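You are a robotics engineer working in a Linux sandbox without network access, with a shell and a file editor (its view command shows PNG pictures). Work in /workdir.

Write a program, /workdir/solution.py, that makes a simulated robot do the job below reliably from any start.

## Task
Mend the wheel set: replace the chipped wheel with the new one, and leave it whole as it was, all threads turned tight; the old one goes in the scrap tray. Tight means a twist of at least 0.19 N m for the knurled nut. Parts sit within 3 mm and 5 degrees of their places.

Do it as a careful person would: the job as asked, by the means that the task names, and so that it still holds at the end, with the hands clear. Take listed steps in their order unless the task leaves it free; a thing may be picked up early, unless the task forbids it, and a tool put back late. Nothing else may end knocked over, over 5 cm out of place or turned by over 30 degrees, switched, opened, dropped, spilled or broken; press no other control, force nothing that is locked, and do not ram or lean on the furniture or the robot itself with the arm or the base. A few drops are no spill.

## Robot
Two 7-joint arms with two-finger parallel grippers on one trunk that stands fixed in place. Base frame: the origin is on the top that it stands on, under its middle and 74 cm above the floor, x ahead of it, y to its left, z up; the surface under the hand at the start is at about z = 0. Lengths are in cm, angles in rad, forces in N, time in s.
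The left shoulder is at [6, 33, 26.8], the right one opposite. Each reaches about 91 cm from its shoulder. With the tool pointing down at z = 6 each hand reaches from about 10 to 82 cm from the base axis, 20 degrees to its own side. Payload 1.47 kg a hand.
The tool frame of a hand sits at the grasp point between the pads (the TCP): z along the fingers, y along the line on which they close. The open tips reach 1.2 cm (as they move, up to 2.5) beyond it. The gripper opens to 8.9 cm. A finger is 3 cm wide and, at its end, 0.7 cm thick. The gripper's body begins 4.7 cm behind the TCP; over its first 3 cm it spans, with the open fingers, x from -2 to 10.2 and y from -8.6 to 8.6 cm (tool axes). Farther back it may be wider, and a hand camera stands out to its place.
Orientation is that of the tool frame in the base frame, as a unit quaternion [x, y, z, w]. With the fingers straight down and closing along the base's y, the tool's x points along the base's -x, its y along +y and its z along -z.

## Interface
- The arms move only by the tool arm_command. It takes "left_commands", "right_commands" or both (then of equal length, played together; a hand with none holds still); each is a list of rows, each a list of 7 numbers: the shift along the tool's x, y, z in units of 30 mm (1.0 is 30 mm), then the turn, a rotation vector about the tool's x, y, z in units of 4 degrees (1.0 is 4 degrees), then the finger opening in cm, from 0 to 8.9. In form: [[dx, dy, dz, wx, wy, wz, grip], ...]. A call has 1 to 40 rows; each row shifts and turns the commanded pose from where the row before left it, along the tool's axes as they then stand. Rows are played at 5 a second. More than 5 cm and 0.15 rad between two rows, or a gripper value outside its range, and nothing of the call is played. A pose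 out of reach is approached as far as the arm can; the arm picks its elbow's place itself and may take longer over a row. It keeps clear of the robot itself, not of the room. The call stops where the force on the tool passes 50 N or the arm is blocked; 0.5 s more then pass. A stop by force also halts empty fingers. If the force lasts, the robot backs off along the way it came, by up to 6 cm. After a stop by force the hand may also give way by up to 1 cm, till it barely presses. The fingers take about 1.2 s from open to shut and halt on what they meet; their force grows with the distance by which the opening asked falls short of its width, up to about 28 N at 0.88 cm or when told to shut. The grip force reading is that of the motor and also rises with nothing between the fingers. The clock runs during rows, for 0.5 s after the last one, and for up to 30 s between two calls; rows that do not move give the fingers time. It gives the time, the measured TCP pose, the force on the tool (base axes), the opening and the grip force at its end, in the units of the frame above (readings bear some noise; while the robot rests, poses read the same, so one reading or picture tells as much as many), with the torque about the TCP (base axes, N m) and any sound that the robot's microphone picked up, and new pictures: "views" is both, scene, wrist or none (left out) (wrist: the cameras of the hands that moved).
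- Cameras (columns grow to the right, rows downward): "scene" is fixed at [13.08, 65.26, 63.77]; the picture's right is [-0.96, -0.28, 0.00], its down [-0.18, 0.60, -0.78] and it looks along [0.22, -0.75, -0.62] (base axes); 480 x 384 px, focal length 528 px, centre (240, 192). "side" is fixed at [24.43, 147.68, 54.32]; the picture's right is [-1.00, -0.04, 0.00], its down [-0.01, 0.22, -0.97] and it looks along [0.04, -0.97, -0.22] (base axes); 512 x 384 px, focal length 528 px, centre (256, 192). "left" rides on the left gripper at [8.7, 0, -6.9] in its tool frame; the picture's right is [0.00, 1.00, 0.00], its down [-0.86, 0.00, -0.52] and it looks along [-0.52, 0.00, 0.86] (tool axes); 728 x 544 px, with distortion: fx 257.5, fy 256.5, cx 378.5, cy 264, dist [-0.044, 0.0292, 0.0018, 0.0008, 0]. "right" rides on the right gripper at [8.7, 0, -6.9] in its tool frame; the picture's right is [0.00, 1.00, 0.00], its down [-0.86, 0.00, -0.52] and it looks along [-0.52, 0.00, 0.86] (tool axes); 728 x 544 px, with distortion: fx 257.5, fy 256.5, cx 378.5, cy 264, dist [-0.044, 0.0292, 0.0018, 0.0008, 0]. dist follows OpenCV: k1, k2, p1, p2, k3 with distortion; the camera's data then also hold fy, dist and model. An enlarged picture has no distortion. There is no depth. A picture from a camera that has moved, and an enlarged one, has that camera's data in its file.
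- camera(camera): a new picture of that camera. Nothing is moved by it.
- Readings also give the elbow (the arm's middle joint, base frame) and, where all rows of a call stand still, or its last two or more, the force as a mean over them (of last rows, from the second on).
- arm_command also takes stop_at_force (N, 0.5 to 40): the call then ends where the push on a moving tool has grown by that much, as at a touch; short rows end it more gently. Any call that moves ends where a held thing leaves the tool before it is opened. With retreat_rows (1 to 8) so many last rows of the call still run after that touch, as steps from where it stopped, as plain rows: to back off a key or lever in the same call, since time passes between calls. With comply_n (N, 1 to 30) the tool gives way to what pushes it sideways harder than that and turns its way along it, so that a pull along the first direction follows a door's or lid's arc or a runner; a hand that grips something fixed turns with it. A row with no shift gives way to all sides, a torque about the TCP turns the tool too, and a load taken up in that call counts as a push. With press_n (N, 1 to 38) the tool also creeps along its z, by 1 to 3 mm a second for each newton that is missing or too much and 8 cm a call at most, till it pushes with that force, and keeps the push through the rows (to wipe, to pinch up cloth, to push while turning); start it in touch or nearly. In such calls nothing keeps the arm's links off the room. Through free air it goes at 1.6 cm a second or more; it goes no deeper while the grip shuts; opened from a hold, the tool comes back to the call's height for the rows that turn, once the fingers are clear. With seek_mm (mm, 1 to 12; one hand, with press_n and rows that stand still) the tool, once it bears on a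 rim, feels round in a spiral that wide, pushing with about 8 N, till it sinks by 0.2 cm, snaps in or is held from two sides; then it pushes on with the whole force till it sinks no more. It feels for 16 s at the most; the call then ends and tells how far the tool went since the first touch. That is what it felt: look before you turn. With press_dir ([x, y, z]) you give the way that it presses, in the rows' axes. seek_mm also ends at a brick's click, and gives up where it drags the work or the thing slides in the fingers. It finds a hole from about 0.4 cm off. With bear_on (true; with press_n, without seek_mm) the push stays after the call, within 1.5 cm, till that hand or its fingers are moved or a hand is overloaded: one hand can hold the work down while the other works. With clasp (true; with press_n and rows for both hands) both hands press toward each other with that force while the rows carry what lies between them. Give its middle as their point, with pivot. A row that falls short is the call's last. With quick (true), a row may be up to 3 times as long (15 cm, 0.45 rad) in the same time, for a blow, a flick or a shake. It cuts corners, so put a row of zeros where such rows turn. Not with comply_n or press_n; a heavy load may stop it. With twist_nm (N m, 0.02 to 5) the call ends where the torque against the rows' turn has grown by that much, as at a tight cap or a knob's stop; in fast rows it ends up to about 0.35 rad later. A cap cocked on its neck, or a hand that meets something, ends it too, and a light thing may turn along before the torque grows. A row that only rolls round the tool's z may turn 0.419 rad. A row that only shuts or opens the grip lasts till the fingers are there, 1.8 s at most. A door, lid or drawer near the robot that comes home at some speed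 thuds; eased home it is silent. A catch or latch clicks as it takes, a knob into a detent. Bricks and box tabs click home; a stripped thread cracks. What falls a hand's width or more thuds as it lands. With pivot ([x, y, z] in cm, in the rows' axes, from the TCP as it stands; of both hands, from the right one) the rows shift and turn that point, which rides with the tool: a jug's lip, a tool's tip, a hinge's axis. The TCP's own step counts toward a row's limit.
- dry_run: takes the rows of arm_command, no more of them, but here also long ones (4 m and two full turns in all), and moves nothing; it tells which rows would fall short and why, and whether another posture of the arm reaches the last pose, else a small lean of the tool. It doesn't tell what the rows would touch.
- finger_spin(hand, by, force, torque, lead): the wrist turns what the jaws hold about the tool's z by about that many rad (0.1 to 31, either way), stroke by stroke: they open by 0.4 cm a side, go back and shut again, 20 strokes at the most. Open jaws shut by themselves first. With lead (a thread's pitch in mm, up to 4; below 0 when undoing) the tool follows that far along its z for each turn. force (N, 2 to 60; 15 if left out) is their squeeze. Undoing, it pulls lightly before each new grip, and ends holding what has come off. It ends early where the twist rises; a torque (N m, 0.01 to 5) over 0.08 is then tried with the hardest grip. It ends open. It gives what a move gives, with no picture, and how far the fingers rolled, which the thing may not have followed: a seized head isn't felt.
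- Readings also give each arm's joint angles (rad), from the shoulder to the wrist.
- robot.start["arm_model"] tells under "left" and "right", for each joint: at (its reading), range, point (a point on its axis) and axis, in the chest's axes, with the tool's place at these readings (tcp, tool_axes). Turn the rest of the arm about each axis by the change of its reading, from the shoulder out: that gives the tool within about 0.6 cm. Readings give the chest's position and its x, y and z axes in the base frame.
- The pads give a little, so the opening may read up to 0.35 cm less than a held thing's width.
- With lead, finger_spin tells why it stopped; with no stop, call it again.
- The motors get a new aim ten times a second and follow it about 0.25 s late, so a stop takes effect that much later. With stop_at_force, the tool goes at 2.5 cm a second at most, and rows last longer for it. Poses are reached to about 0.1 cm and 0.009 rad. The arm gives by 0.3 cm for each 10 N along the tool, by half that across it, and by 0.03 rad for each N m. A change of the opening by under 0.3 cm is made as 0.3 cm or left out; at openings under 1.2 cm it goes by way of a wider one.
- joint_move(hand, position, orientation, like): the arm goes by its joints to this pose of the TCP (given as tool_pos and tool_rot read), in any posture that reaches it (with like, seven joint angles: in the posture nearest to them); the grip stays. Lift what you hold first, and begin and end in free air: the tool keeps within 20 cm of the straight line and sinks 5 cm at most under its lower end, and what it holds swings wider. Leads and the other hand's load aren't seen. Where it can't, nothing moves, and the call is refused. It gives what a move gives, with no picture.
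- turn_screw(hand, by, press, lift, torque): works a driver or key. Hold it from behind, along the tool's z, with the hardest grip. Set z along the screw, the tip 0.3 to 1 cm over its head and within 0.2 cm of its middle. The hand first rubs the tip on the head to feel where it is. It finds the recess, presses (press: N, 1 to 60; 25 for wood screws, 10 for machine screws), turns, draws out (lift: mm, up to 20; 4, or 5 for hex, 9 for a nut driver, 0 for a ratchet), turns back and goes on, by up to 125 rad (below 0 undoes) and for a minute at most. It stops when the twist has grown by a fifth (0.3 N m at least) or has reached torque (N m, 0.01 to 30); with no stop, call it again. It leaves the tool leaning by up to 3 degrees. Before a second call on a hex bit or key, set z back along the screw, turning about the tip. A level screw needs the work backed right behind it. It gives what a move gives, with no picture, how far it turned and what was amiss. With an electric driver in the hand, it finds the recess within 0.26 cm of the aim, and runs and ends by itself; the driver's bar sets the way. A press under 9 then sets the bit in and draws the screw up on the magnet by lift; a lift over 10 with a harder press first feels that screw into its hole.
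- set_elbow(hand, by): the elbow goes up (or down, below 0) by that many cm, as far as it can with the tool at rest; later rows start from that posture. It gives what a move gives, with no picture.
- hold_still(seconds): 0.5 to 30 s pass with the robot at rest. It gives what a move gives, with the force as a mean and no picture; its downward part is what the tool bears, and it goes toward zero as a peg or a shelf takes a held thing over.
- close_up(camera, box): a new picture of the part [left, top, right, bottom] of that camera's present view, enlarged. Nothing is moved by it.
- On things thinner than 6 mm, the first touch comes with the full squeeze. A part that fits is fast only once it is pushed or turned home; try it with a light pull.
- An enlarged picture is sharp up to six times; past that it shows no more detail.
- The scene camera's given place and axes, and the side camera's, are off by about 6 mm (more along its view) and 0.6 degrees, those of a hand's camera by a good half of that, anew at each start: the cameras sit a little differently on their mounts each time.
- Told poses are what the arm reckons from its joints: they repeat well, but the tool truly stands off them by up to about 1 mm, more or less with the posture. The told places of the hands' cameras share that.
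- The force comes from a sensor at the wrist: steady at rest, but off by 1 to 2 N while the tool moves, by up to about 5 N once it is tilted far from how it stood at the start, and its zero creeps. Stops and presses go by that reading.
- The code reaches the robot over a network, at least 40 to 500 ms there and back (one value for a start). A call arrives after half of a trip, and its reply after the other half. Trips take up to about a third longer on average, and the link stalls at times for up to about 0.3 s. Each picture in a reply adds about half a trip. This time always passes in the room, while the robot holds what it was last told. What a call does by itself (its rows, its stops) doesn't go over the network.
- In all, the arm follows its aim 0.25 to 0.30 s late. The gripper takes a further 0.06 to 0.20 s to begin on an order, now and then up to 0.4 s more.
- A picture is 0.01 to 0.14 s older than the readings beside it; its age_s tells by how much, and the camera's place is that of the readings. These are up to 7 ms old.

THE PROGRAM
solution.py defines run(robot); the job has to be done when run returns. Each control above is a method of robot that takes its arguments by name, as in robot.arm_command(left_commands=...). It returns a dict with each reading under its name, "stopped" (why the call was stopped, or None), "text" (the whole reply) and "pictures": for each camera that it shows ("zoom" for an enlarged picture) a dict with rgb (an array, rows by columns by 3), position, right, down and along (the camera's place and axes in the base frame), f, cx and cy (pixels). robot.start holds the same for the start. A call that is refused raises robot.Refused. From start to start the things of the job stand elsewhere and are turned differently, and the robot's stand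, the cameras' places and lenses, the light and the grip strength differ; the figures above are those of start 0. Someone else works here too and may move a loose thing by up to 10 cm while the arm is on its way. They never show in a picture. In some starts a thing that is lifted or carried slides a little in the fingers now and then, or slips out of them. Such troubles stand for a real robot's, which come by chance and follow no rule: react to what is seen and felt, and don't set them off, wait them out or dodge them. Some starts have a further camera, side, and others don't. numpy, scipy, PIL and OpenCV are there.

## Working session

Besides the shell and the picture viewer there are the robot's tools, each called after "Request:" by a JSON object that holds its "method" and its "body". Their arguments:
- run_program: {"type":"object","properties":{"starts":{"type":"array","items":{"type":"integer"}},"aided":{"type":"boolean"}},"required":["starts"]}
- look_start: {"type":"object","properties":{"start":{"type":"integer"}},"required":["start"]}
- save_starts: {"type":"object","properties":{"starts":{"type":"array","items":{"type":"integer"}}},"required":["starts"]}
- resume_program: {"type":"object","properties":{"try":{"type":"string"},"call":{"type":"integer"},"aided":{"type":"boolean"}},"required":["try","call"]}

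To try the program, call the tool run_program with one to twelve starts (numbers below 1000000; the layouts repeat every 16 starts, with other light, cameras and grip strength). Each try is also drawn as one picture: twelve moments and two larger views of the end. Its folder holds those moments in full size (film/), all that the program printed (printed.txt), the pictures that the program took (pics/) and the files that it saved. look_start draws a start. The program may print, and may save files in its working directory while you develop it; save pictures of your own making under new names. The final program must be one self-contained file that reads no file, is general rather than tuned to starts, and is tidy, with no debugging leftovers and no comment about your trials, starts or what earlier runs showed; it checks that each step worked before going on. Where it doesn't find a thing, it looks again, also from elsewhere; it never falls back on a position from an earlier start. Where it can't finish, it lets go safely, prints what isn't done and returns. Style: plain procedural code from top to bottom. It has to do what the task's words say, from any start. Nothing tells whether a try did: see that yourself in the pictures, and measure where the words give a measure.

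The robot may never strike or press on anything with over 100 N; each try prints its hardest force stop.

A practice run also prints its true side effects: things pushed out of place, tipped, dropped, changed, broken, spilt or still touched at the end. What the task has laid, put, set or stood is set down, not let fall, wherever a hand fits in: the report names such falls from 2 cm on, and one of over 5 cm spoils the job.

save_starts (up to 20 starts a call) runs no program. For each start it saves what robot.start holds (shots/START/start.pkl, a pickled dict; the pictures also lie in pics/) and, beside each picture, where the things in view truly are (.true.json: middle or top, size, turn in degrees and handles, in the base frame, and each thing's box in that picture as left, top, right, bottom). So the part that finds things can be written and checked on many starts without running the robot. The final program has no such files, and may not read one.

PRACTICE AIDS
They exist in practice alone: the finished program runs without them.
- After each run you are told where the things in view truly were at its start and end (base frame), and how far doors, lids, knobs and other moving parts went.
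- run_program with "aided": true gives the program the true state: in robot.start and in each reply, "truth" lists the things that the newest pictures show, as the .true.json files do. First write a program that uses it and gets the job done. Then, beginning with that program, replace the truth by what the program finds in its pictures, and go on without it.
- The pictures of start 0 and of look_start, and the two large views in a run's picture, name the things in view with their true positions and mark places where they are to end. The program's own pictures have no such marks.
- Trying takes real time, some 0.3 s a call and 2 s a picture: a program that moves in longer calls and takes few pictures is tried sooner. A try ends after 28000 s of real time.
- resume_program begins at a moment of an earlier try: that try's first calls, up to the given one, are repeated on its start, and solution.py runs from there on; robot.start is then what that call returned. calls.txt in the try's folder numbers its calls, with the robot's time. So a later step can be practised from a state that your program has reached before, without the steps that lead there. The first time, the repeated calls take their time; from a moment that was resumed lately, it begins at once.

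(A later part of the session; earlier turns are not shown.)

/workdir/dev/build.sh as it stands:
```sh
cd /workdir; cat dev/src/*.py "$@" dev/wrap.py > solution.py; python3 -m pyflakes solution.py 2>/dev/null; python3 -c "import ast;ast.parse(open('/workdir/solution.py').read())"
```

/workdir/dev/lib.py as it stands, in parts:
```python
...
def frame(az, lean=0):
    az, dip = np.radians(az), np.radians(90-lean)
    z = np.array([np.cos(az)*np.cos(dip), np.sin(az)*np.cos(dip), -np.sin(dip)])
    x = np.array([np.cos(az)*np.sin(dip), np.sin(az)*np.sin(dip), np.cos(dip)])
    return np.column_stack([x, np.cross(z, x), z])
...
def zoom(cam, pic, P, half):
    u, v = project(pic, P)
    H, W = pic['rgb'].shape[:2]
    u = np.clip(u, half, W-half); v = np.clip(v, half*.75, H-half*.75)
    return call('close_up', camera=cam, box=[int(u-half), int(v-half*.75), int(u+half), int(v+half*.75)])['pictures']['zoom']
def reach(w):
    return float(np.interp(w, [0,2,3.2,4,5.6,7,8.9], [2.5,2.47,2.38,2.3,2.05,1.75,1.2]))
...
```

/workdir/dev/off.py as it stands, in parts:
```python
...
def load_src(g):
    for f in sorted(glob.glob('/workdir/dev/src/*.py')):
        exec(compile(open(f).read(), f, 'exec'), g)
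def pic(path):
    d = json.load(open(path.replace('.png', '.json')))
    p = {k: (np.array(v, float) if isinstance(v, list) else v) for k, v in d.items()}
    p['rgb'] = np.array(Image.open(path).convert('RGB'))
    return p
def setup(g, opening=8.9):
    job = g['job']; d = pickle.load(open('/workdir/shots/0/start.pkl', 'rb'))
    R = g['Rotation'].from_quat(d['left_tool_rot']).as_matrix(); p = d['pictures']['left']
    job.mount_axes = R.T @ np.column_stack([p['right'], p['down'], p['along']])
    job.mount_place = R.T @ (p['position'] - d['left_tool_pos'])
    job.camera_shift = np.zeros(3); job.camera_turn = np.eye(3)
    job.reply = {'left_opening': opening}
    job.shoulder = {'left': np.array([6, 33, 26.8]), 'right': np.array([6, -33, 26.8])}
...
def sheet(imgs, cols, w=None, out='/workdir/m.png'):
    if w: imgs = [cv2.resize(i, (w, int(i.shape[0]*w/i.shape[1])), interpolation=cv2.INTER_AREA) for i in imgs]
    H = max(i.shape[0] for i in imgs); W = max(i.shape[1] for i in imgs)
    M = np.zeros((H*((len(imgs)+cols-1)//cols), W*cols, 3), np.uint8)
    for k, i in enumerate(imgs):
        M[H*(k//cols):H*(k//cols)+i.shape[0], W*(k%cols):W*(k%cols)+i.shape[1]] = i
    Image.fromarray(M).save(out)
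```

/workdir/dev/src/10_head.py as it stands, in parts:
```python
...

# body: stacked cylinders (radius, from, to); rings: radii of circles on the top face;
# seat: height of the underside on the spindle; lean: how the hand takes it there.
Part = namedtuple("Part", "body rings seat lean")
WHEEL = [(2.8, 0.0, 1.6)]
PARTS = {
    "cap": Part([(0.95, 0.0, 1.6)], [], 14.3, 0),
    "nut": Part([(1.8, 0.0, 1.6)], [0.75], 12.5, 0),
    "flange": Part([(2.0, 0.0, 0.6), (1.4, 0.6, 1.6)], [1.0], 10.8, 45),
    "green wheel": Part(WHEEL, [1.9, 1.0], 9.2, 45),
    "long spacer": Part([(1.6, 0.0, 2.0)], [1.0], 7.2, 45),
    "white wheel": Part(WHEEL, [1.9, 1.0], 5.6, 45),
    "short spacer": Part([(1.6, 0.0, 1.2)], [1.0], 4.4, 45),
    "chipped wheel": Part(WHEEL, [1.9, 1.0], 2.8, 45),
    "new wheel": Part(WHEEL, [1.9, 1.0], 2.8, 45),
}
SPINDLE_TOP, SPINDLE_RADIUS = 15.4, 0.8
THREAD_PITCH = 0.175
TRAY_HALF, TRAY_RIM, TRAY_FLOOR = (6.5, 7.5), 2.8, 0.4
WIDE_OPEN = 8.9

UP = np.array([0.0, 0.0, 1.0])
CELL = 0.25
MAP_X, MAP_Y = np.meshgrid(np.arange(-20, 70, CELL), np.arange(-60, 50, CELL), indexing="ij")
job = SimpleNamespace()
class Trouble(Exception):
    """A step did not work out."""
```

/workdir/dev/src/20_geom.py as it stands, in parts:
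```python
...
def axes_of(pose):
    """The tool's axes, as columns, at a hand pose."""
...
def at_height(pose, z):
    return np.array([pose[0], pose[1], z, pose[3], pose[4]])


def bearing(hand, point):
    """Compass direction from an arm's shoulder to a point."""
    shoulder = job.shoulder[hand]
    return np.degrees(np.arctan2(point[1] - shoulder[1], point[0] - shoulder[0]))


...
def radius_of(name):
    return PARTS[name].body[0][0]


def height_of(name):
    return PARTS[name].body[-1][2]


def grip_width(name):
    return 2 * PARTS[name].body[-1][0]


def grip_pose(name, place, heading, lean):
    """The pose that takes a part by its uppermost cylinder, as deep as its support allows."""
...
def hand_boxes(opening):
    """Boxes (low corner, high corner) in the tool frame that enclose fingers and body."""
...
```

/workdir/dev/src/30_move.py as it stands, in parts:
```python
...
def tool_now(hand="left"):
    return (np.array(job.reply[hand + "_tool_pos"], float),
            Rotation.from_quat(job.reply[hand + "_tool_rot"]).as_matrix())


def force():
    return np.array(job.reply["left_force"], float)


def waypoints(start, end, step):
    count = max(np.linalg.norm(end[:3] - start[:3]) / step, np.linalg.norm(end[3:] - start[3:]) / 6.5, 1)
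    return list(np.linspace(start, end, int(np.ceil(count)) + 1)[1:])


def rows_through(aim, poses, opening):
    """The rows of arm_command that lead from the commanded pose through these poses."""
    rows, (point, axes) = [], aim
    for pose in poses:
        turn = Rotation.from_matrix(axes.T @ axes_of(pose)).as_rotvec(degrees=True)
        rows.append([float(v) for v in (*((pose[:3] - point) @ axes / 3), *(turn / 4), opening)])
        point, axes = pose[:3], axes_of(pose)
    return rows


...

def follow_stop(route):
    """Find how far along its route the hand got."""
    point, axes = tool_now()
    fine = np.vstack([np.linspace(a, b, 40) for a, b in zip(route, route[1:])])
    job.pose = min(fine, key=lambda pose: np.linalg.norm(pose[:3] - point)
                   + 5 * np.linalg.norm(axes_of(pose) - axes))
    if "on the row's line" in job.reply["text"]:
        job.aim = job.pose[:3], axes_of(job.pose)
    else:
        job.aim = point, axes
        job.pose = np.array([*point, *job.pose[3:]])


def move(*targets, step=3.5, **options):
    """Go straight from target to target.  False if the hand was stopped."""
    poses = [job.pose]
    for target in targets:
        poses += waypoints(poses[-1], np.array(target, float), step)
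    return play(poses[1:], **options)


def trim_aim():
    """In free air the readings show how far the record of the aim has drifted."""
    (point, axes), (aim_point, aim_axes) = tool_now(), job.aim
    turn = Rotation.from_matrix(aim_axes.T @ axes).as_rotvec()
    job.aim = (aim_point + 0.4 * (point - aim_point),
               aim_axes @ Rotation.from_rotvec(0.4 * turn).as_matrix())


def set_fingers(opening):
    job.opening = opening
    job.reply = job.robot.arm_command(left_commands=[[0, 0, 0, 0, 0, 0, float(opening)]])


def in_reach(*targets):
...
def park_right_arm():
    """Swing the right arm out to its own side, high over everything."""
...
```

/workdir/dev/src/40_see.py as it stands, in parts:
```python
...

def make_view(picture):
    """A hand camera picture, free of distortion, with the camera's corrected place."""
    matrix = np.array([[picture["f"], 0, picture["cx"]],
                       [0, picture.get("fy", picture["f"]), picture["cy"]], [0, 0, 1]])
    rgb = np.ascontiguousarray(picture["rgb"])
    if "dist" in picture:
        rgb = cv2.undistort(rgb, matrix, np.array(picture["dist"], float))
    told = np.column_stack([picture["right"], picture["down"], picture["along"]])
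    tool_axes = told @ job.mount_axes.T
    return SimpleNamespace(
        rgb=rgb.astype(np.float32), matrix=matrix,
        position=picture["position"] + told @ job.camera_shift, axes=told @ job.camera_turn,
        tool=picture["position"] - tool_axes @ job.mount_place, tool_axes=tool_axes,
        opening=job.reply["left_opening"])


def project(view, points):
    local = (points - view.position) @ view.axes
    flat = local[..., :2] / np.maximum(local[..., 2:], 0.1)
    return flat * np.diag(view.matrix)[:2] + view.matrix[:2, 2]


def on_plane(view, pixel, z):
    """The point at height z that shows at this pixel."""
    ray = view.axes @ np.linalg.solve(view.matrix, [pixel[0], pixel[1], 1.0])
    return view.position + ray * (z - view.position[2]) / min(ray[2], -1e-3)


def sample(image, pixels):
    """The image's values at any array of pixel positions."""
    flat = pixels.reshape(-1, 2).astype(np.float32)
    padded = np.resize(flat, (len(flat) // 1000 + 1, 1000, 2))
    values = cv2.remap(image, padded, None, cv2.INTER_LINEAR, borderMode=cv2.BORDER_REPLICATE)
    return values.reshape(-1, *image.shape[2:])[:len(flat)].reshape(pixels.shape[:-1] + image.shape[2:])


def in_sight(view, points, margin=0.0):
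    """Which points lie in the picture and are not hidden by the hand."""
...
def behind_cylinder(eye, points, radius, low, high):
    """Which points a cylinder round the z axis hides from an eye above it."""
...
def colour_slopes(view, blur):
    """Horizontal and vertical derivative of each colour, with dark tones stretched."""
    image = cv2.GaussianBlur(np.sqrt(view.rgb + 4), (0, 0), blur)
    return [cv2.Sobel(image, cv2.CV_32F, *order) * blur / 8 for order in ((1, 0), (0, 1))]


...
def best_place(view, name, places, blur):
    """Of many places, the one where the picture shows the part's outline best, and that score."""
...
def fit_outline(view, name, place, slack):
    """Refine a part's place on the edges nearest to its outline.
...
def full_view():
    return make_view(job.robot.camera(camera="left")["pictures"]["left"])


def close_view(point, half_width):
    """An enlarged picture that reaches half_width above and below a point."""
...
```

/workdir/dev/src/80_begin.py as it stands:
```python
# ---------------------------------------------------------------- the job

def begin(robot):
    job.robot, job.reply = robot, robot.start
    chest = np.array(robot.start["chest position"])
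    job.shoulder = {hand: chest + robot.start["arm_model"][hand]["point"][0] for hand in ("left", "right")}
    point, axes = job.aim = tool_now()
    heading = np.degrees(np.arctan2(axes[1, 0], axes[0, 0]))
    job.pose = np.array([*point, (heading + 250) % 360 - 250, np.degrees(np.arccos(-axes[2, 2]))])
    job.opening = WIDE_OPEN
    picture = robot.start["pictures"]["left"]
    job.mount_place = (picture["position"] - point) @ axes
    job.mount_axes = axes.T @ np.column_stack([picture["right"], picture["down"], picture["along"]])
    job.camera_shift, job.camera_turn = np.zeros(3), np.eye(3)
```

```bash
cd /workdir/dev/src && python3 - <<'E'
import re
s=open('40_see.py').read()
s=s.replace('''    told = np.column_stack([picture["right"], picture["down"], picture["along"]])
    tool_axes''','''    matrix[:2, :2] *= job.focal_scale
    told = np.column_stack([picture["right"], picture["down"], picture["along"]])
    tool_axes''')
open('40_see.py','w').write(s)
s=open('80_begin.py').read()
s=s.replace("job.camera_shift, job.camera_turn = np.zeros(3), np.eye(3)","job.camera_shift, job.camera_turn, job.focal_scale = np.zeros(3), np.eye(3), 1.0")
open('80_begin.py','w').write(s)
s=open('10_head.py').read()
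s=s.replace("(0.95, 0.0, 1.6)","(0.95, 0.0, 1.5)")
open('10_head.py','w').write(s)
s=open('../off.py').read()
s=s.replace("job.camera_turn = np.eye(3)","job.camera_turn = np.eye(3); job.focal_scale = 1.0")
open('../off.py','w').write(s)
E
cat > 50_survey.py <<'E'
# ---------------------------------------------------------------- getting to know the bench

def map_points(z):
    return np.stack([MAP_X, MAP_Y, np.full(MAP_X.shape, float(z))], axis=-1)


def map_distance(point):
    return np.hypot(MAP_X - point[0], MAP_Y - point[1])


def ring(place, radii, count=24):
    angles = np.linspace(0, 2 * np.pi, count, endpoint=False)
    out = np.column_stack([np.cos(angles), np.sin(angles), 0 * angles])
    return np.vstack([place + radius * out for radius in radii])


def tint(rgb):
    """Colour apart from brightness, as the logarithms of red and of blue against green."""
    return np.log((rgb[..., [0, 2]] + 6) / (rgb[..., 1:2] + 6))


def has_hue(rgb, hue, spread, saturation):
    hsv = cv2.cvtColor((rgb / 255).astype(np.float32).reshape(-1, 1, 3), cv2.COLOR_RGB2HSV).reshape(rgb.shape)
    return ((np.abs((hsv[..., 0] - hue + 180) % 360 - 180) < spread)
            & (hsv[..., 1] > saturation) & (hsv[..., 2] > 0.06))


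def is_bench(rgb):
    """Lights and shadows weaken or deepen the bench's tint but keep its direction."""
    colour = tint(rgb)
    share = colour @ job.bench_tint / (job.bench_tint @ job.bench_tint)
    stray = np.linalg.norm(colour - share[..., None] * job.bench_tint, axis=-1)
    return (share > 0.33) & (share < 2.2) & (stray < 0.13) & (rgb.max(axis=-1) > 35)


def learn_bench(views):
    """The bench's tint is the prevailing one in front of the robot."""
    points = map_points(0)[map_distance((20, 0)) < 25]
    colours = np.vstack([tint(sample(view.rgb, project(view, points[in_sight(view, points, 0.3)])))
                         for view in views])
    job.bench_tint = np.median(colours, axis=0)
    for _ in range(3):
        near = np.linalg.norm(colours - job.bench_tint, axis=1)
        job.bench_tint = np.median(colours[near < np.median(near)], axis=0)


def share_of(views, points, test):
    """The share of the visible points whose colour passes a test."""
    hits = [test(sample(view.rgb, project(view, points)))[in_sight(view, points)] for view in views]
    return np.concatenate(hits).sum() / max(sum(map(len, hits)), 1)


def find_spindle(views):
    """An orange cap, high over a green plate that has bare bench around it."""
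    def orange(rgb):
        return has_hue(rgb, 20, 14, 0.45)

    def green(rgb):
        return has_hue(rgb, 145, 40, 0.15)

    cap_height = PARTS["cap"].seat + 1.0
    best, best_score = None, 0.08
    for view in views:
        mask = cv2.morphologyEx(orange(view.rgb).astype(np.uint8), cv2.MORPH_OPEN, np.ones((3, 3)))
        _, _, stats, middles = cv2.connectedComponentsWithStats(mask)
        for area, middle in zip(stats[1:, cv2.CC_STAT_AREA], middles[1:]):
            foot = on_plane(view, middle, cap_height) * [1, 1, 0]
            if 40 < area < 2500:
                score = (share_of(views, ring(foot + cap_height * UP, [0.3]), orange) ** 2
                         * share_of(views, ring(foot + 1.2 * UP, [3.6, 4.1]), green)
                         * share_of(views, ring(foot, [9, 10]), is_bench))
                if score > best_score:
                    best, best_score = foot, score
    return best


def tray_frame(tray, x, y):
    """Coordinates along the tray's sides, for a tray given as (x, y, turn)."""
    cos, sin = np.cos(tray[2]), np.sin(tray[2])
    return cos * (x - tray[0]) + sin * (y - tray[1]), cos * (y - tray[1]) - sin * (x - tray[0])


def tray_distance(tray, x, y):
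    """How far outside the tray's rim a point is; below zero inside."""
    a, b = tray_frame(tray, x, y)
    return np.maximum(np.abs(a) - TRAY_HALF[0], np.abs(b) - TRAY_HALF[1])


def find_tray(views):
    """The dark red rectangle of the tray's size with bench around it, as (x, y, turn)."""
    points = map_points(TRAY_RIM - 0.8)
    evidence, counts = np.zeros(MAP_X.shape), np.zeros(MAP_X.shape)
    for view in views:
        seen = in_sight(view, points, 0.3)
        red = has_hue(sample(view.rgb, project(view, points)), 358, 16, 0.45)
        evidence += seen * np.where(red, 1.0, -1.0)
        counts += seen
    evidence = (evidence / np.maximum(counts, 1)).astype(np.float32)
    x, y = np.meshgrid(*[np.arange(-13, 13.01, CELL)] * 2, indexing="ij")
    best, best_score = None, 0.55
    for turn in np.radians(np.arange(-90, 90, 5)):
        outside = tray_distance((0, 0, turn), x, y)
        inner, border = outside < 0, (outside > 0.5) & (outside < 3)
        scores = cv2.filter2D(evidence, -1, (inner / inner.sum() - border / border.sum()).astype(np.float32) / 2)
        cell = np.unravel_index(scores.argmax(), scores.shape)
        if scores[cell] > best_score:
            best, best_score = np.array([MAP_X[cell], MAP_Y[cell], turn]), scores[cell]
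    return best


def map_clutter(views):
    """Heights to keep over whatever is neither bare bench nor a thing of the job.

    Such things are taken to rise steeply from their edges, as the propped leaflet does.
    """
    points = map_points(0)
    known, taken = np.zeros(MAP_X.shape, bool), np.zeros(MAP_X.shape, bool)
    for view in views:
        eye, around = view.position - job.spindle, points - job.spindle
        seen = (in_sight(view, points, 0.4) & ~behind_cylinder(eye, around, 3.2, 2, 11)
                & ~behind_cylinder(eye, around, 2.3, 11, 16.3))
        colours = sample(cv2.GaussianBlur(view.rgb, (0, 0), 1.2), project(view, points))
        known |= seen
        taken |= seen & ~is_bench(colours)
    by_plate = map_distance(job.spindle) < 8.5
    taken = (taken | ~known) & (tray_distance(job.tray, MAP_X, MAP_Y) > 2.5)
    for name, place in job.lying.items():
        taken &= map_distance(place) > radius_of(name) + 1.2
    taken = ndimage.binary_opening(taken, np.ones((4, 4)))
    heights = np.minimum(2 + 1.6 * CELL * ndimage.distance_transform_edt(taken), 28) * taken
    job.clutter = np.where(by_plate, np.minimum(heights, 1.8), heights).astype(np.float32)


def sight_cap(view, guess, spread):
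    """The cap's middle in the camera's own axes, or None."""
    steps = np.arange(-spread, spread, 0.08)
    places = guess + np.stack(np.meshgrid(steps, steps, [0.0]), axis=-1).reshape(-1, 3)
    place, _ = best_place(view, "cap", places, 4)
    place, _, support = fit_outline(view, "cap", place, [1, 1, 1, 1e-4])
    return (place + height_of("cap") / 2 * UP - view.position) @ view.axes if support > 0.6 else None


def solve_camera(sightings):
    """Find the spindle and the errors of the camera's mount and lens from views of the cap."""
    middle = PARTS["cap"].seat + height_of("cap") / 2

    def misses(unknown):
        cap, shift, turn, scale = unknown[:3], unknown[3:6], unknown[6:9], 1 + unknown[9]
        out = [shift / 0.4, turn / 0.006, [unknown[9] / 0.01, (cap[2] - middle) / 0.1]]
        for view, seen in sightings:
            local = ((cap - view.position) @ view.axes - shift) @ Rotation.from_rotvec(turn).as_matrix()
            out += [(local[:2] / local[2] * scale * seen[2] - seen[:2]) / 0.025,
                    [(local[2] / scale - seen[2]) / (0.005 * seen[2])]]
        return np.concatenate(out)

    fit = optimize.least_squares(misses, [*job.spindle[:2], middle] + [0] * 7, loss="soft_l1")
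    if np.median(np.abs(fit.fun)) > 1.5:
        raise Trouble("the views of the cap do not agree")
    job.spindle = fit.x[:3] * [1, 1, 0]
    job.camera_shift, job.focal_scale = fit.x[3:6], 1 + fit.x[9]
    job.camera_turn = Rotation.from_rotvec(fit.x[6:9]).as_matrix()
    return fit


E
cd /workdir; cat > dev/t3.py <<'E'
import sys, time; sys.path.insert(0,'/workdir/dev')
from off import *
load_src(globals())
NEW={0:(11.8,-22.5),1:(32.7,-25.3),2:(15.1,-18.8),3:(12.9,-23.2),4:(23.7,-23.1),5:(25.7,-13.1),6:(27.3,-22.7),7:(8.9,-14),8:(24.8,-9.9),9:(30.2,-20.4),10:(2.1,-21.3),11:(22.1,-24.6),12:(8,-17),13:(32.2,-24.3),14:(26.9,-35.3),15:(28.5,-25.5)}
imgs=[]
for run in sys.argv[1:]:
    setup(globals()); t=time.time()
    lay=int(run.split('start')[1])%16
    fs=[f for f in sorted(glob.glob(f'{run}/pics/*left.png')) if '000_' not in f][:2]
    views=[make_view(pic(f)) for f in fs]
    learn_bench(views); job.spindle=find_spindle(views); s0=job.spindle
    sg=[]
    for f in sorted(glob.glob(f'{run}/pics/*zoom.png'))[:6]:
        v=make_view(pic(f)); s=sight_cap(v,job.spindle+14.3*UP,1.2)
        if s is not None: sg.append((v,s))
    fit=solve_camera(sg)
    views=[make_view(pic(f)) for f in fs]
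    job.tray=find_tray(views); job.lying={'new wheel':np.array([*NEW[lay],0])}
    map_clutter(views)
    print(run[-7:],job.bench_tint,s0[:2],len(sg),fit.x,'res %.1f'%np.abs(fit.fun[8:]).max(),'tray',job.tray,round(time.time()-t,1))
    P=map_points(0); im=np.zeros(P.shape)
    for v in views:
        s=in_sight(v,P,.4); im[s]=sample(v.rgb,project(v,P))[s]
    im=im*0.8; im[job.clutter>0]=im[job.clutter>0]*0.5+np.stack([job.clutter*0+90,job.clutter*4,0*job.clutter],-1)[job.clutter>0]
    im[np.abs(tray_distance(job.tray,MAP_X,MAP_Y))<0.15]=(0,255,0)
    imgs.append(np.clip(im[::-1,::-1],0,255).astype(np.uint8)[40:330,30:400].copy())
sheet(imgs,4)
E
rm -f m.png; python3 dev/t3.py runs/014_start21 runs/014_start23 runs/014_start17
```

```text
start21 [-0.182  0.166] [ 16.197 -15.181] 6 [ 15.96  -15.007  15.082   0.022   0.081   0.064  -0.001   0.005   0.003  -0.001] res 0.8 tray [17.  5.  0.] 2.5
start23 [-0.213  0.159] [21.098 -9.716] 6 [21.044 -9.944 15.043 -0.106 -0.048 -0.077  0.001 -0.002  0.001 -0.003] res 0.6 tray [22. 10.  0.] 1.9
start17 [-0.142  0.147] [ 21.182 -19.69 ] 6 [ 20.972 -19.975  15.096  -0.165  -0.55    0.173  -0.005  -0.001  -0.001  -0.003] res 0.9 tray [22.25  0.    0.  ] 2.5
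```

View /workdir/m.png

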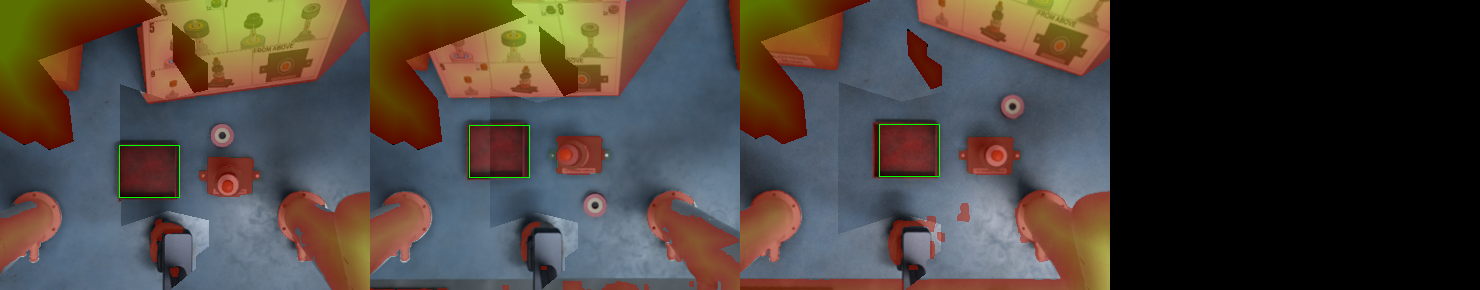

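```bash
cd /workdir/dev/src && python3 - <<'E'
s=open('10_head.py').read()
a=s.index('# body: stacked'); b=s.index('SPINDLE_TOP')
s=s[:a]+'''# body: stacked cylinders (radius, from, to); rings: radii of circles on the top face;
# colours: (radius, RGB) on the top face, to tell parts of one size apart;
# seat: height of the underside on the spindle; lean: how the hand takes it there.
Part = namedtuple("Part", "body rings colours seat lean")
WHEEL, LABEL = [(2.8, 0.0, 1.6)], [1.82, 0.96]
PARTS = {
    "cap": Part([(0.95, 0.0, 1.5)], [], [], 14.3, 0),
    "nut": Part([(1.8, 0.0, 1.4)], [0.75], [], 12.5, 0),
    "flange": Part([(2.0, 0.0, 0.6), (1.4, 0.6, 1.6)], [0.96], [], 10.8, 45),
    "green wheel": Part(WHEEL, LABEL, [(2.3, (80, 130, 105)), (1.4, (180, 145, 40))], 9.2, 45),
    "long spacer": Part([(1.6, 0.0, 2.0)], [0.96], [(1.3, (170, 170, 175))], 7.2, 45),
    "white wheel": Part(WHEEL, LABEL, [(2.3, (175, 170, 160)), (1.4, (50, 75, 135))], 5.6, 45),
    "short spacer": Part([(1.6, 0.0, 1.2)], [0.96], [(1.3, (190, 145, 50))], 4.4, 45),
    "chipped wheel": Part(WHEEL, LABEL, [(2.3, (135, 80, 90)), (1.4, (90, 82, 70))], 2.8, 45),
    "new wheel": Part(WHEEL, LABEL, [(2.3, (190, 100, 125)), (1.4, (190, 175, 160))], 2.8, 45),
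}
'''+s[b:]
open('10_head.py','w').write(s)

s=open('30_move.py').read()
a=s.index('def rows_through'); b=s.index('def follow_stop')
s=s[:a]+'''def rows_through(aim, poses, openings):
    """The rows of arm_command that lead from the commanded pose through these poses."""
    rows, (point, axes) = [], aim
    for pose, opening in zip(poses, np.broadcast_to(openings, len(poses))):
        turn = Rotation.from_matrix(axes.T @ axes_of(pose)).as_rotvec(degrees=True)
        rows.append(np.round([*((pose[:3] - point) @ axes / 3), *(turn / 4), opening], 7).tolist())
        point, axes = pose[:3], axes_of(pose)
    return rows


def play(poses, openings=None, **options):
    """Run the left hand through poses and keep track of its aim.  False if it was stopped."""
    rows = rows_through(job.aim, poses, job.opening if openings is None else openings)
    job.opening = rows[-1][-1]
    for first in range(0, len(rows), 40):
        batch = poses[first:first + 40]
        job.reply = job.robot.arm_command(left_commands=rows[first:first + 40], **options)
        finished = not job.reply["stopped"] and "out of reach" not in job.reply["text"]
        if finished:
            job.pose, job.aim = batch[-1], (batch[-1][:3], axes_of(batch[-1]))
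        else:
            follow_stop([job.pose] + batch)
        if job.held and not grips(job.held):
            raise Dropped(f"the {job.held} slipped out of the hand")
        if not finished:
            return False
    return True


def grips(name):
    return abs(job.reply["left_opening"] - grip_width(name) + 0.05) < 0.35


'''+s[b:]
open('30_move.py','w').write(s)
s=open('10_head.py').read()
s+='''class Dropped(Trouble):
    """The part in the hand has slipped out."""


'''
open('10_head.py','w').write(s)

s=open('50_survey.py').read()
s=s.replace('''    known, taken = np.zeros(MAP_X.shape, bool), np.zeros(MAP_X.shape, bool)
''','''    bare, covered = np.zeros(MAP_X.shape, bool), np.zeros(MAP_X.shape, bool)
''')
a=s.index('        colours = sample(cv2.Gauss'); b=s.index('def sight_cap')
s=s[:a]+'''        bench = is_bench(sample(cv2.GaussianBlur(view.rgb, (0, 0), 1.2), project(view, points)))
        bare |= seen & bench
        covered |= seen & ~bench
    others = tray_distance(job.tray, MAP_X, MAP_Y) > 2.5
    for name, place in job.lying.items():
        others &= map_distance(place) > radius_of(name) + 1.2
    sure, likely = [ndimage.binary_opening(mask & others, np.ones((4, 4))) for mask in (~bare, ~bare | covered)]
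    taken = ndimage.binary_propagation(sure, mask=likely)
    heights = np.minimum(2 + 1.6 * CELL * ndimage.distance_transform_edt(taken), 28) * taken
    heights[map_distance(job.spindle) < 8.5] = 1.8 * taken[map_distance(job.spindle) < 8.5]
    for foot in (np.zeros(2), job.shoulder["left"], job.shoulder["right"]):
        heights[map_distance(foot) < 6] = 30
    job.clutter = heights.astype(np.float32)


'''+s[b:]
s=s.replace("    return fit\n","")
s+='''def calibrate():
    """Look at the cap from all round, since the camera sits a little off its told place."""
    guess = job.spindle + PARTS["cap"].seat * UP
    outward = bearing("left", guess)
    poses = [job.pose] + [grip_pose("new wheel", guess + 3 * UP, outward + turn, 45) for turn in (-80, -35)]
    poses += [np.array([*guess[:2], 21, outward + turn, 0]) for turn in (150, 75, 0)]
    sightings = []
    job.opening = WIDE_OPEN
    for pose in poses:
        if pose is poses[0] or travel(pose):
            view = close_view(guess + UP, 2.4)
            seen = sight_cap(view, guess, 1.3)
            if seen is not None:
                sightings.append((view, seen))
    if len(sightings) < 4:
        raise Trouble("the cap on the spindle could not be made out")
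    solve_camera(sightings)


def overview(poses):
    """Pictures of the bench from high up, with the fingers shut to keep them out of view."""
    pictures = []
    for pose in poses:
        pose = np.array(pose, float)
        route = [at_height(job.pose, max(job.pose[2], pose[2])), pose]
        if in_reach(*route):
            move(route[0])
            job.opening = 0.0
            move(pose)
            trim_aim()
            pictures.append((job.robot.camera(camera="left")["pictures"]["left"], 0.0))
    return pictures


def survey():
    """Find the wheel set, the tray and the new wheel, and map what else stands on the bench."""
    pictures = []
    for poses in (OVERVIEWS[:2], OVERVIEWS[2:]):
        pictures += overview(poses)
        views = [make_view(*picture) for picture in pictures]
        learn_bench(views)
        job.spindle, job.tray = find_spindle(views), find_tray(views)
        if job.spindle is not None and job.tray is not None:
            break
    else:
        raise Trouble("the wheel set or the scrap tray was not found")
    job.mounted = [name for name in reversed(PARTS) if name != "new wheel"]
    map_clutter(views)
    calibrate()
    views = [make_view(*picture) for picture in pictures]
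    job.tray = find_tray(views)
    place = spot_part("new wheel", views, np.ones(MAP_X.shape, bool))
    if place is not None:
        job.lying["new wheel"] = place
    map_clutter(views)


'''
open('50_survey.py','w').write(s)

s=open('40_see.py').read()
s=s.replace("def make_view(picture):","def make_view(picture, opening=None):")
s=s.replace('opening=job.reply["left_opening"])','opening=job.reply["left_opening"] if opening is None else opening, slopes={})')
s=s.replace('''    image = cv2.GaussianBlur(np.sqrt(view.rgb + 4), (0, 0), blur)
    return [cv2.Sobel(image, cv2.CV_32F, *order) * blur / 8 for order in ((1, 0), (0, 1))]
''','''    if blur not in view.slopes:
        image = cv2.GaussianBlur(np.sqrt(view.rgb + 4), (0, 0), blur)
        view.slopes[blur] = [cv2.Sobel(image, cv2.CV_32F, *order) * blur / 8 for order in ((1, 0), (0, 1))]
    return view.slopes[blur]
''')
open('40_see.py','w').write(s)
s=open('10_head.py').read()
s=s.replace("WIDE_OPEN = 8.9\n","""WIDE_OPEN = 8.9
OVERVIEWS = [(28, 8, 33, -160, 30), (21, -12, 33, -90, 30), (28, -22, 33, -130, 30), (24, 14, 33, -60, 20)]
""")
open('10_head.py','w').write(s)
s=open('80_begin.py').read()
s=s.replace("    job.opening = WIDE_OPEN\n","    job.opening, job.held, job.mounted, job.lying = WIDE_OPEN, None, [], {}\n")
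open('80_begin.py','w').write(s)
E
cat > 55_find.py <<'E'
# ---------------------------------------------------------------- finding parts

def square(middle, half, step, first=(1, 0, 0), second=(0, 1, 0)):
    steps = np.arange(-half, half + 1e-6, step)
    return (middle + steps[:, None, None] * np.array(first) + steps[:, None] * np.array(second)).reshape(-1, 3)


def has_colours(view, name, place):
    """Whether the colours on top suit this part better than any other of its size."""
    def signature(colours):
        colours = np.array(colours, float)
        light = np.log(colours.mean(axis=1) + 6)
        return np.concatenate([tint(colours).ravel(), light - light.mean()])

    if not PARTS[name].colours:
        return name != "cap" or share_of([view], ring(place + height_of(name) * UP, [0.5]),
                                         lambda rgb: has_hue(rgb, 20, 16, 0.4)) > 0.5
    top = place + height_of(name) * UP
    seen = signature([np.median(sample(view.rgb, project(view, ring(top, [radius]))), axis=0)
                      for radius, _ in PARTS[name].colours])
    kin = [other for other in PARTS if radius_of(other) == radius_of(name)]
    return name == min(kin, key=lambda other: np.linalg.norm(
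        signature([rgb for _, rgb in PARTS[other].colours]) - seen))


def spot_part(name, views, region):
    """The likeliest place of a part in wide pictures, within a region of the map, or None."""
    region = region & (job.clutter < 8) & (map_distance(job.spindle) < 48)
    for other, place in job.lying.items():
        region &= (other == name) | (map_distance(place) > radius_of(other) + radius_of(name) - 0.5)
    best, best_score = None, 0.4
    tile = (slice(None), slice(None))
    for i in range(0, region.shape[0], 20):
        for j in range(0, region.shape[1], 20):
            tile = np.s_[i:i + 20, j:j + 20]
            places = np.column_stack([MAP_X[tile][region[tile]], MAP_Y[tile][region[tile]]])
            for view in views if len(places) else []:
                place, score = best_place(view, name, np.pad(places, [(0, 0), (0, 1)]), 1.0)
                if score > 0.25:
                    place, score = best_place(view, name, square(place, 0.2, 0.05), 1.0)
                if (score > best_score and has_colours(view, name, place)
                        and in_sight(view, ring(place, [radius_of(name)])).mean() > 0.7
                        and share_of([view], ring(place, [radius_of(name) + 1.5]), is_bench) > 0.3):
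                    best, best_score = place, score
    return best


def inspect(name, guess, spread=1.5):
    """The exact place of a part that lies near a guess, from an enlarged picture, or None."""
    view = close_view(guess + height_of(name) * UP, radius_of(name) + spread + 0.3)
    place, _ = best_place(view, name, square(guess, spread, 0.08), 3)
    place, _, support = fit_outline(view, name, place, [1, 1, 1e-4, 1e-4])
    print("   inspect", name, place, "off", (place - guess)[:2], "support %.2f" % support, has_colours(view, name, place))  # DEV
    return place if support > 0.45 and has_colours(view, name, place) else None


def search(name, last):
    """Look for a part that is not where it was: first from here, then from high up."""
    job.lying.pop(name, None)
    place = spot_part(name, [full_view()], map_distance(last) < 14)
    for pose in OVERVIEWS:
        if place is None:
            views = [make_view(*picture) for picture in overview([pose])]
            place = spot_part(name, views, np.ones(MAP_X.shape, bool))
    if place is None:
        raise Trouble(f"the {name} was not found")
    job.lying[name] = place


def gauge():
    """Measure how the held part sits in the fingers.  False if it cannot be made out."""
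    name = job.held
    tool, axes = tool_now()
    view = close_view(tool + axes @ job.offset + height_of(name) / 2 * UP, radius_of(name) + 1.0)
    guess = view.tool + view.tool_axes @ job.offset
    place, _ = best_place(view, name, square(guess, 1.0, 0.06, axes[:, 0], axes[:, 2]), 4)
    place, pitch, support = fit_outline(view, name, place, [0.3, 0.3, 0.3, 0.05])
    print("   gauge", name, "shift", (place - guess) @ axes, "world", place - guess, "pitch %.1f support %.2f" % (np.degrees(pitch), support))  # DEV
    if support < 0.45:
        return False
    job.offset = (place - view.tool) @ view.tool_axes
    return True


E
cat > 60_plan.py <<'E'
# ---------------------------------------------------------------- planning

def keep_out(margin, skip=None):
    """The height that the hand must stay over, for each cell of the map."""
    heights = job.clutter.copy()
    outside = tray_distance(job.tray, MAP_X, MAP_Y)
    discs = [(job.spindle, SPINDLE_RADIUS, SPINDLE_TOP), (job.spindle, 2.3, PARTS["new wheel"].seat)]
    discs += [(job.spindle, radius_of(name), PARTS[name].seat + height_of(name) + 0.2) for name in job.mounted]
    discs += [(place, radius_of(name), place[2] + height_of(name))
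              for name, place in job.lying.items() if name != skip]
    for middle, radius, top in discs:
        heights = np.maximum(heights, top * (map_distance(middle) < radius + 0.1))
    heights = np.maximum(heights, TRAY_RIM * (np.abs(outside + 0.3) < 0.6)).astype(np.float32)
    size = 2 * int(round(margin / CELL)) + 1
    heights = cv2.dilate(heights, cv2.getStructuringElement(cv2.MORPH_ELLIPSE, (size, size)))
    return np.where(heights > 0, heights + margin, 0)


def height_at(heights, points):
    i = np.clip(np.round((points[..., 0] - MAP_X[0, 0]) / CELL).astype(int), 0, heights.shape[0] - 1)
    j = np.clip(np.round((points[..., 1] - MAP_Y[0, 0]) / CELL).astype(int), 0, heights.shape[1] - 1)
    return heights[i, j]


def fill_box(low, high, step):
    sides = [np.linspace(a, b, int(np.ceil((b - a) / step)) + 1) for a, b in zip(low, high)]
    return np.stack(np.meshgrid(*sides), axis=-1).reshape(-1, 3)


def hand_points(opening):
    """Points that fill the fingers, the body, the camera and the wrist, in the tool frame."""
    rear = [((-3.8, -4.9, -15), (3.8, 4.9, -10)), ((-5.6, -1.7, -12), (-3, 1.7, -8)),
            ((7.6, -1.7, -10), (10.9, 1.7, -6.4)), ((3.5, -0.7, -12.6), (8, 0.7, -9.5)),
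            ((-4.5, -4.5, -27), (4.5, 4.5, -15))]
    return np.vstack([fill_box(low, high, 1.0) for low, high in hand_boxes(opening)]
                     + [fill_box(low, high, 1.5) for low, high in rear])


def is_clear(pose, points, heights):
    """Whether the hand, and the wrist joint that stands out toward the elbow, keep over the heights."""
    axes = axes_of(pose)
    wrist = pose[:3] - 24.7 * axes[:, 2]
    to_elbow = job.shoulder["left"] + 25 * UP - wrist
    to_elbow -= (to_elbow @ axes[:, 2]) * axes[:, 2]
    joint = wrist + 7.6 * to_elbow / np.linalg.norm(to_elbow) + WRIST_JOINT
    world = np.vstack([pose[:3] + points @ axes.T, joint])
    return np.all(world[:, 2] >= height_at(heights, world))


def route_to(target):
    """Up, across and down to a pose, as low as is clear of everything; None if there is no way."""
    points = np.vstack([hand_points(job.reply["left_opening"] if job.held else job.opening)])
    if job.held:
        level = axes_of([0, 0, 0, 0, job.level])
        points = np.vstack([points, job.offset + ring(np.zeros(3), [0.5, radius_of(job.held)]) @ level])
    heights = np.maximum(keep_out(1.0), 1.5)
    stops = [job.pose, target]
    turns = [pose[3] - bearing("left", pose) for pose in stops]
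    if turns[0] * turns[1] < 0 and min(job.pose[4], target[4]) > 20:
        stops.insert(1, np.array([*(job.pose[:4] + target[:4]) / 2, 15]))
    for z in np.arange(max(job.pose[2], target[2]), 40, 1.0):
        legs = [at_height(pose, z) for pose in stops]
        if all(is_clear(pose, points, heights)
               for a, b in zip(legs, legs[1:]) for pose in [a] + waypoints(a, b, 1.5)):
            return legs + [target]
    return None


def travel(target, onward=None):
    """Take the hand to a pose through free air, if it and the pose after it are in reach."""
    route = route_to(target)
    if route is None or not in_reach(*route, *([] if onward is None else [onward])):
        return False
    route = [pose for pose, before in zip(route, [job.pose] + route) if np.abs(pose - before).max() > 1e-6]
    if route and not move(*route):
        raise Trouble("the arm was stopped on its way")
    trim_aim()
    return True


def headings(place, lean):
    """Headings worth trying at a place, the handiest first."""
    turns = (-35, -55, -75, -95, -20, 25, 45, -115, 65, 85, -135) if lean > 20 else (0, 30, -30, 60, -60, 90, -90, 130, -130)
    return bearing("left", place) + np.array(turns)


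def open_width(name):
    return grip_width(name) + 1.7


def grip_poses(name, place, leans):
    """Poses that can take a lying part, the roomiest first."""
    points = hand_points(open_width(name))
    for lean in leans:
        poses = [grip_pose(name, place, heading, lean) for heading in headings(place, lean)]
        for margin in (1.25, 0.75, 0.25):
            heights = keep_out(margin, skip=name)
            clear = [is_clear(pose, points, heights) for pose in poses]
            yield from [pose for pose, free in zip(poses, clear) if free]
            poses = [pose for pose, free in zip(poses, clear) if not free]


def free_spots(name, lean, next_lean):
    """Places on the bare bench, near the spindle first, with a heading to set a part down there.

    Each leaves room to take the part again with the next lean.
    """
    points, heights = hand_points(open_width(name)), keep_out(1.25)
    room = CELL * ndimage.distance_transform_edt(keep_out(0) == 0)
    spots = square(job.spindle, 36, 1.5)
    spots = spots[height_at(room, spots) > radius_of(name) + 2.2]
    for other, place in job.lying.items():
        gap = 5.5 if other == "new wheel" else 3.0
        spots = spots[np.linalg.norm(spots - place, axis=1) > radius_of(name) + radius_of(other) + gap]
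    crowding = sum(np.maximum(limit - np.linalg.norm((spots - foot)[:, :2], axis=1), 0)
                   for foot, limit in ((job.shoulder["right"], 23), (job.shoulder["left"], 28), (0, 16)))
    refused = []
    for spot in spots[np.argsort(np.linalg.norm(spots - job.spindle, axis=1) + 2 * crowding)]:
        if any(np.linalg.norm(spot - other) < 3 for other in refused):
            continue
        now, later = [[heading for heading in headings(spot, angle)[:4]
                       if is_clear(grip_pose(name, spot, heading, angle), points, heights)]
                      for angle in (lean, next_lean)]
        if now and later and (lean == next_lean or in_reach(
                *(route_to(grip_pose(name, spot + 3 * UP, later[0], next_lean)) or []),
                grip_pose(name, spot, later[0], next_lean))):
            for heading in now[:2]:
                yield spot, heading
        if now and later:
            refused.append(spot)


E
python3 - <<'E'
s=open('/workdir/dev/src/60_plan.py').read()
s=s.replace("+ WRIST_JOINT","+ ring(-3 * UP, [5], 12)").replace("joint = wrist + 7.6 * to_elbow / np.linalg.norm(to_elbow) + ring(-3 * UP, [5], 12)","joint = wrist + 7.6 * to_elbow / np.linalg.norm(to_elbow) + fill_box([-4, -4, -5], [4, 4, -5], 2)")
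s=s.replace('''np.vstack([hand_points(job.reply["left_opening"] if job.held else job.opening)])''','''hand_points(max(job.reply["left_opening"], job.opening))''')
open('/workdir/dev/src/60_plan.py','w').write(s)
E
cat > 70_hands.py <<'E'
# ---------------------------------------------------------------- taking and putting

def lower(z, limit=4, step=0.4):
    """Go straight down toward a height, stopping at a touch.  True if nothing was touched."""
    return move(at_height(job.pose, z), step=step, stop_at_force=limit)


def rise(by, step=1.5):
    move(at_height(job.pose, job.pose[2] + by), step=step)


def take_hold(name, place):
    """Shut the fingers on a part.  False, with the fingers open again, if it is not between them."""
    set_fingers(0.0)
    if not grips(name):
        set_fingers(open_width(name))
        return False
    tool, axes = tool_now()
    job.held, job.level, job.offset = name, job.pose[4], (place - tool) @ axes
    return True


def let_go():
    name, job.held = job.held, None
    set_fingers(open_width(name))


def carrying_pose(place, heading):
    """The pose that brings the held part, upright, to a place."""
    pose = np.array([*place, heading, job.level], float)
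    pose[:3] -= axes_of(pose) @ job.offset
    return pose


def held_place():
    tool, axes = tool_now()
    return tool + axes @ job.offset


def pick_up(name, lean):
    """Take a part from the bench, with the given lean if that can be done."""
    for _ in range(6):
        if name not in job.lying:
            search(name, job.spindle)
        guess = job.lying[name]
        job.opening = open_width(name)
        leans = [lean] + [other for other in (45, 25, 0) if other != lean]
        pose = next((pose for pose in grip_poses(name, guess, leans)
                     if travel(at_height(pose, pose[2] + 4), pose)), None)
        if pose is None:
            raise Trouble(f"the hand cannot get at the {name}")
        place = inspect(name, guess)
        if place is None:
            search(name, guess)
            continue
        job.lying[name] = place
        if np.linalg.norm(place - guess) > 0.7:
            continue
        pose = grip_pose(name, place, *pose[3:])
        move(at_height(pose, pose[2] + 2.5))
        if lower(pose[2], 5) and take_hold(name, place):
            del job.lying[name]
            rise(2.5)
            return
        rise(4)
    raise Trouble(f"the {name} could not be picked up")


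def set_down(spot, heading):
    """Stand the held part on a spot.  False, still holding it, if that cannot be done."""
    name, pose = job.held, carrying_pose(spot, heading)
    if not travel(at_height(pose, pose[2] + 3.2), pose):
        return False
    gauge()
    pose = carrying_pose(spot, heading)
    lower(pose[2] + 0.6, 4) and lower(pose[2] - 0.8, 3, 0.15)
    print("   set_down", name, held_place())  # DEV
    if held_place()[2] > spot[2] + 0.5:
        job.clutter[map_distance(spot) < radius_of(name) + 1] = 3
        rise(2)
        return False
    guess = np.array([*held_place()[:2], spot[2]])
    let_go()
    rise(4)
    place = inspect(name, guess)
    job.lying[name] = guess if place is None else place
    return True


def put_aside(next_lean):
    """Stand the held part on a free spot of the bench."""
    name = job.held
    for tries, (spot, heading) in enumerate(free_spots(name, job.level, next_lean)):
        if set_down(spot, heading):
            return
        if tries > 80:
            break
    raise Trouble(f"there is no room to set the {name} down")


def fetch(name, lean):
    """End up holding a part with the given lean, by way of a handier spot if need be."""
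    for _ in range(3):
        pick_up(name, lean)
        if job.level == lean:
            return
        put_aside(lean)
    raise Trouble(f"the {name} could not be taken the right way")


def spindle_heading(name):
    """A heading with which the hand reaches a part's seat, and from which it is now above it."""
    lean, seat = PARTS[name].lean, job.spindle + PARTS[name].seat * UP
    above = job.spindle + (SPINDLE_TOP + (1.2 if job.held else 2.0)) * UP
    for heading in headings(seat, lean)[:5]:
        high, low = [carrying_pose(place, heading) if job.held else grip_pose(name, place, heading, lean)
                     for place in (above, seat)]
        if is_clear(low, hand_points(open_width(name)), job.clutter * (job.clutter > 2)) and travel(high, low):
            return heading
    raise Trouble(f"the hand cannot reach the {name}'s place on the spindle")


def grip_on_spindle(name):
    seat = job.spindle + PARTS[name].seat * UP
    job.opening = open_width(name)
    pose = grip_pose(name, seat, spindle_heading(name), PARTS[name].lean)
    print("   seat", name, inspect(name, seat, 0.5))  # DEV
    if not (lower(pose[2], 6, 0.5) and take_hold(name, seat)):
        raise Trouble(f"the {name} could not be gripped on the spindle")


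def lift_off():
    """Draw the held part up off the spindle."""
    name = job.held
    top = job.pose[2] + SPINDLE_TOP + 1.2 - held_place()[2]
    if not move(at_height(job.pose, top), step=0.5, stop_at_force=15):
        raise Trouble(f"the {name} binds on the spindle")
    job.mounted.remove(name)
    gauge()  # DEV


def pull_cap():
    grip_on_spindle("cap")
    move(at_height(job.pose, job.pose[2] + 2.8), step=0.15)
    job.mounted.remove("cap")
    gauge()  # DEV


def stroke_ends(z):
    """The headings between which the hand can turn on the spindle, the lower one first."""
    here = job.pose[3] - np.degrees(job.reply["left_joint angles"][6])
    ends = []
    for side in (-1, 1):
        for turn in range(160, -61, -10):
            end = np.array([*job.spindle[:2], z, here + side * turn, 0])
            if in_reach(at_height(job.pose, z), end):
                ends.append(end[3] - side * 5)
                break
    if len(ends) < 2 or ends[1] - ends[0] < 60:
        raise Trouble("there is no room to turn the nut")
    return ends


def spin(start, heading, climb=0.0, step=23.5):
    """Poses that only roll the hand from a pose to a heading, rising by climb."""
    end = np.array([start[0], start[1], start[2] + climb, heading, 0])
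    return list(np.linspace(start, end, int(np.ceil(abs(heading - start[3]) / step + 1e-6)) + 1)[1:])


def regrip(z, heading):
    """Let go of the nut, swing back and take it again at a height."""
    job.held = None
    start = np.array([*job.spindle[:2], job.pose[2], job.pose[3], 0])
    poses = [job.pose, start] + spin(start, heading, z - start[2])
    play(poses, open_width("nut") - 0.5)
    place = np.array([*job.spindle[:2], z - grip_pose("nut", np.zeros(3), 0, 0)[2]])
    if not take_hold("nut", place):
        raise Trouble("the nut could not be gripped again")


def unscrew_nut():
    """Turn the nut up its thread, stroke by stroke, until it follows a light pull."""
    grip_on_spindle("nut")
    z = job.pose[2]
    first, last = stroke_ends(z)
    climb = THREAD_PITCH * (last - first) / 360
    while z < grip_pose("nut", SPINDLE_TOP * UP, 0, 0)[2]:
        regrip(z, first)
        z += climb
        poses = spin(job.pose, last, climb)
        pulled = at_height(poses[-1], z + 0.35)
        play(poses + [pulled] * 4)
        if force()[2] > job.rest_force[2] - 3:
            return lift_off()
        play([poses[-1]])
    raise Trouble("the nut does not come off")


E
cat > ../exp2.py <<'E'
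def run(robot):
    begin(robot)
    job.rest_force = force()
    park_right_arm()
    survey()
    print('spindle', job.spindle, 'tray', job.tray, job.lying, job.camera_shift, job.focal_scale)
    pull_cap(); put_aside(0)
    unscrew_nut(); put_aside(0)
    for name in ("flange", "green wheel", "long spacer", "white wheel", "short spacer", "chipped wheel"):
        grip_on_spindle(name); lift_off(); put_aside(0 if name == "chipped wheel" else 45)
    print(job.lying)
    fetch("new wheel", 45)
    spindle_heading("new wheel"); gauge()
E
sh ../build.sh dev/exp2.py
```

```text
(no output)
```

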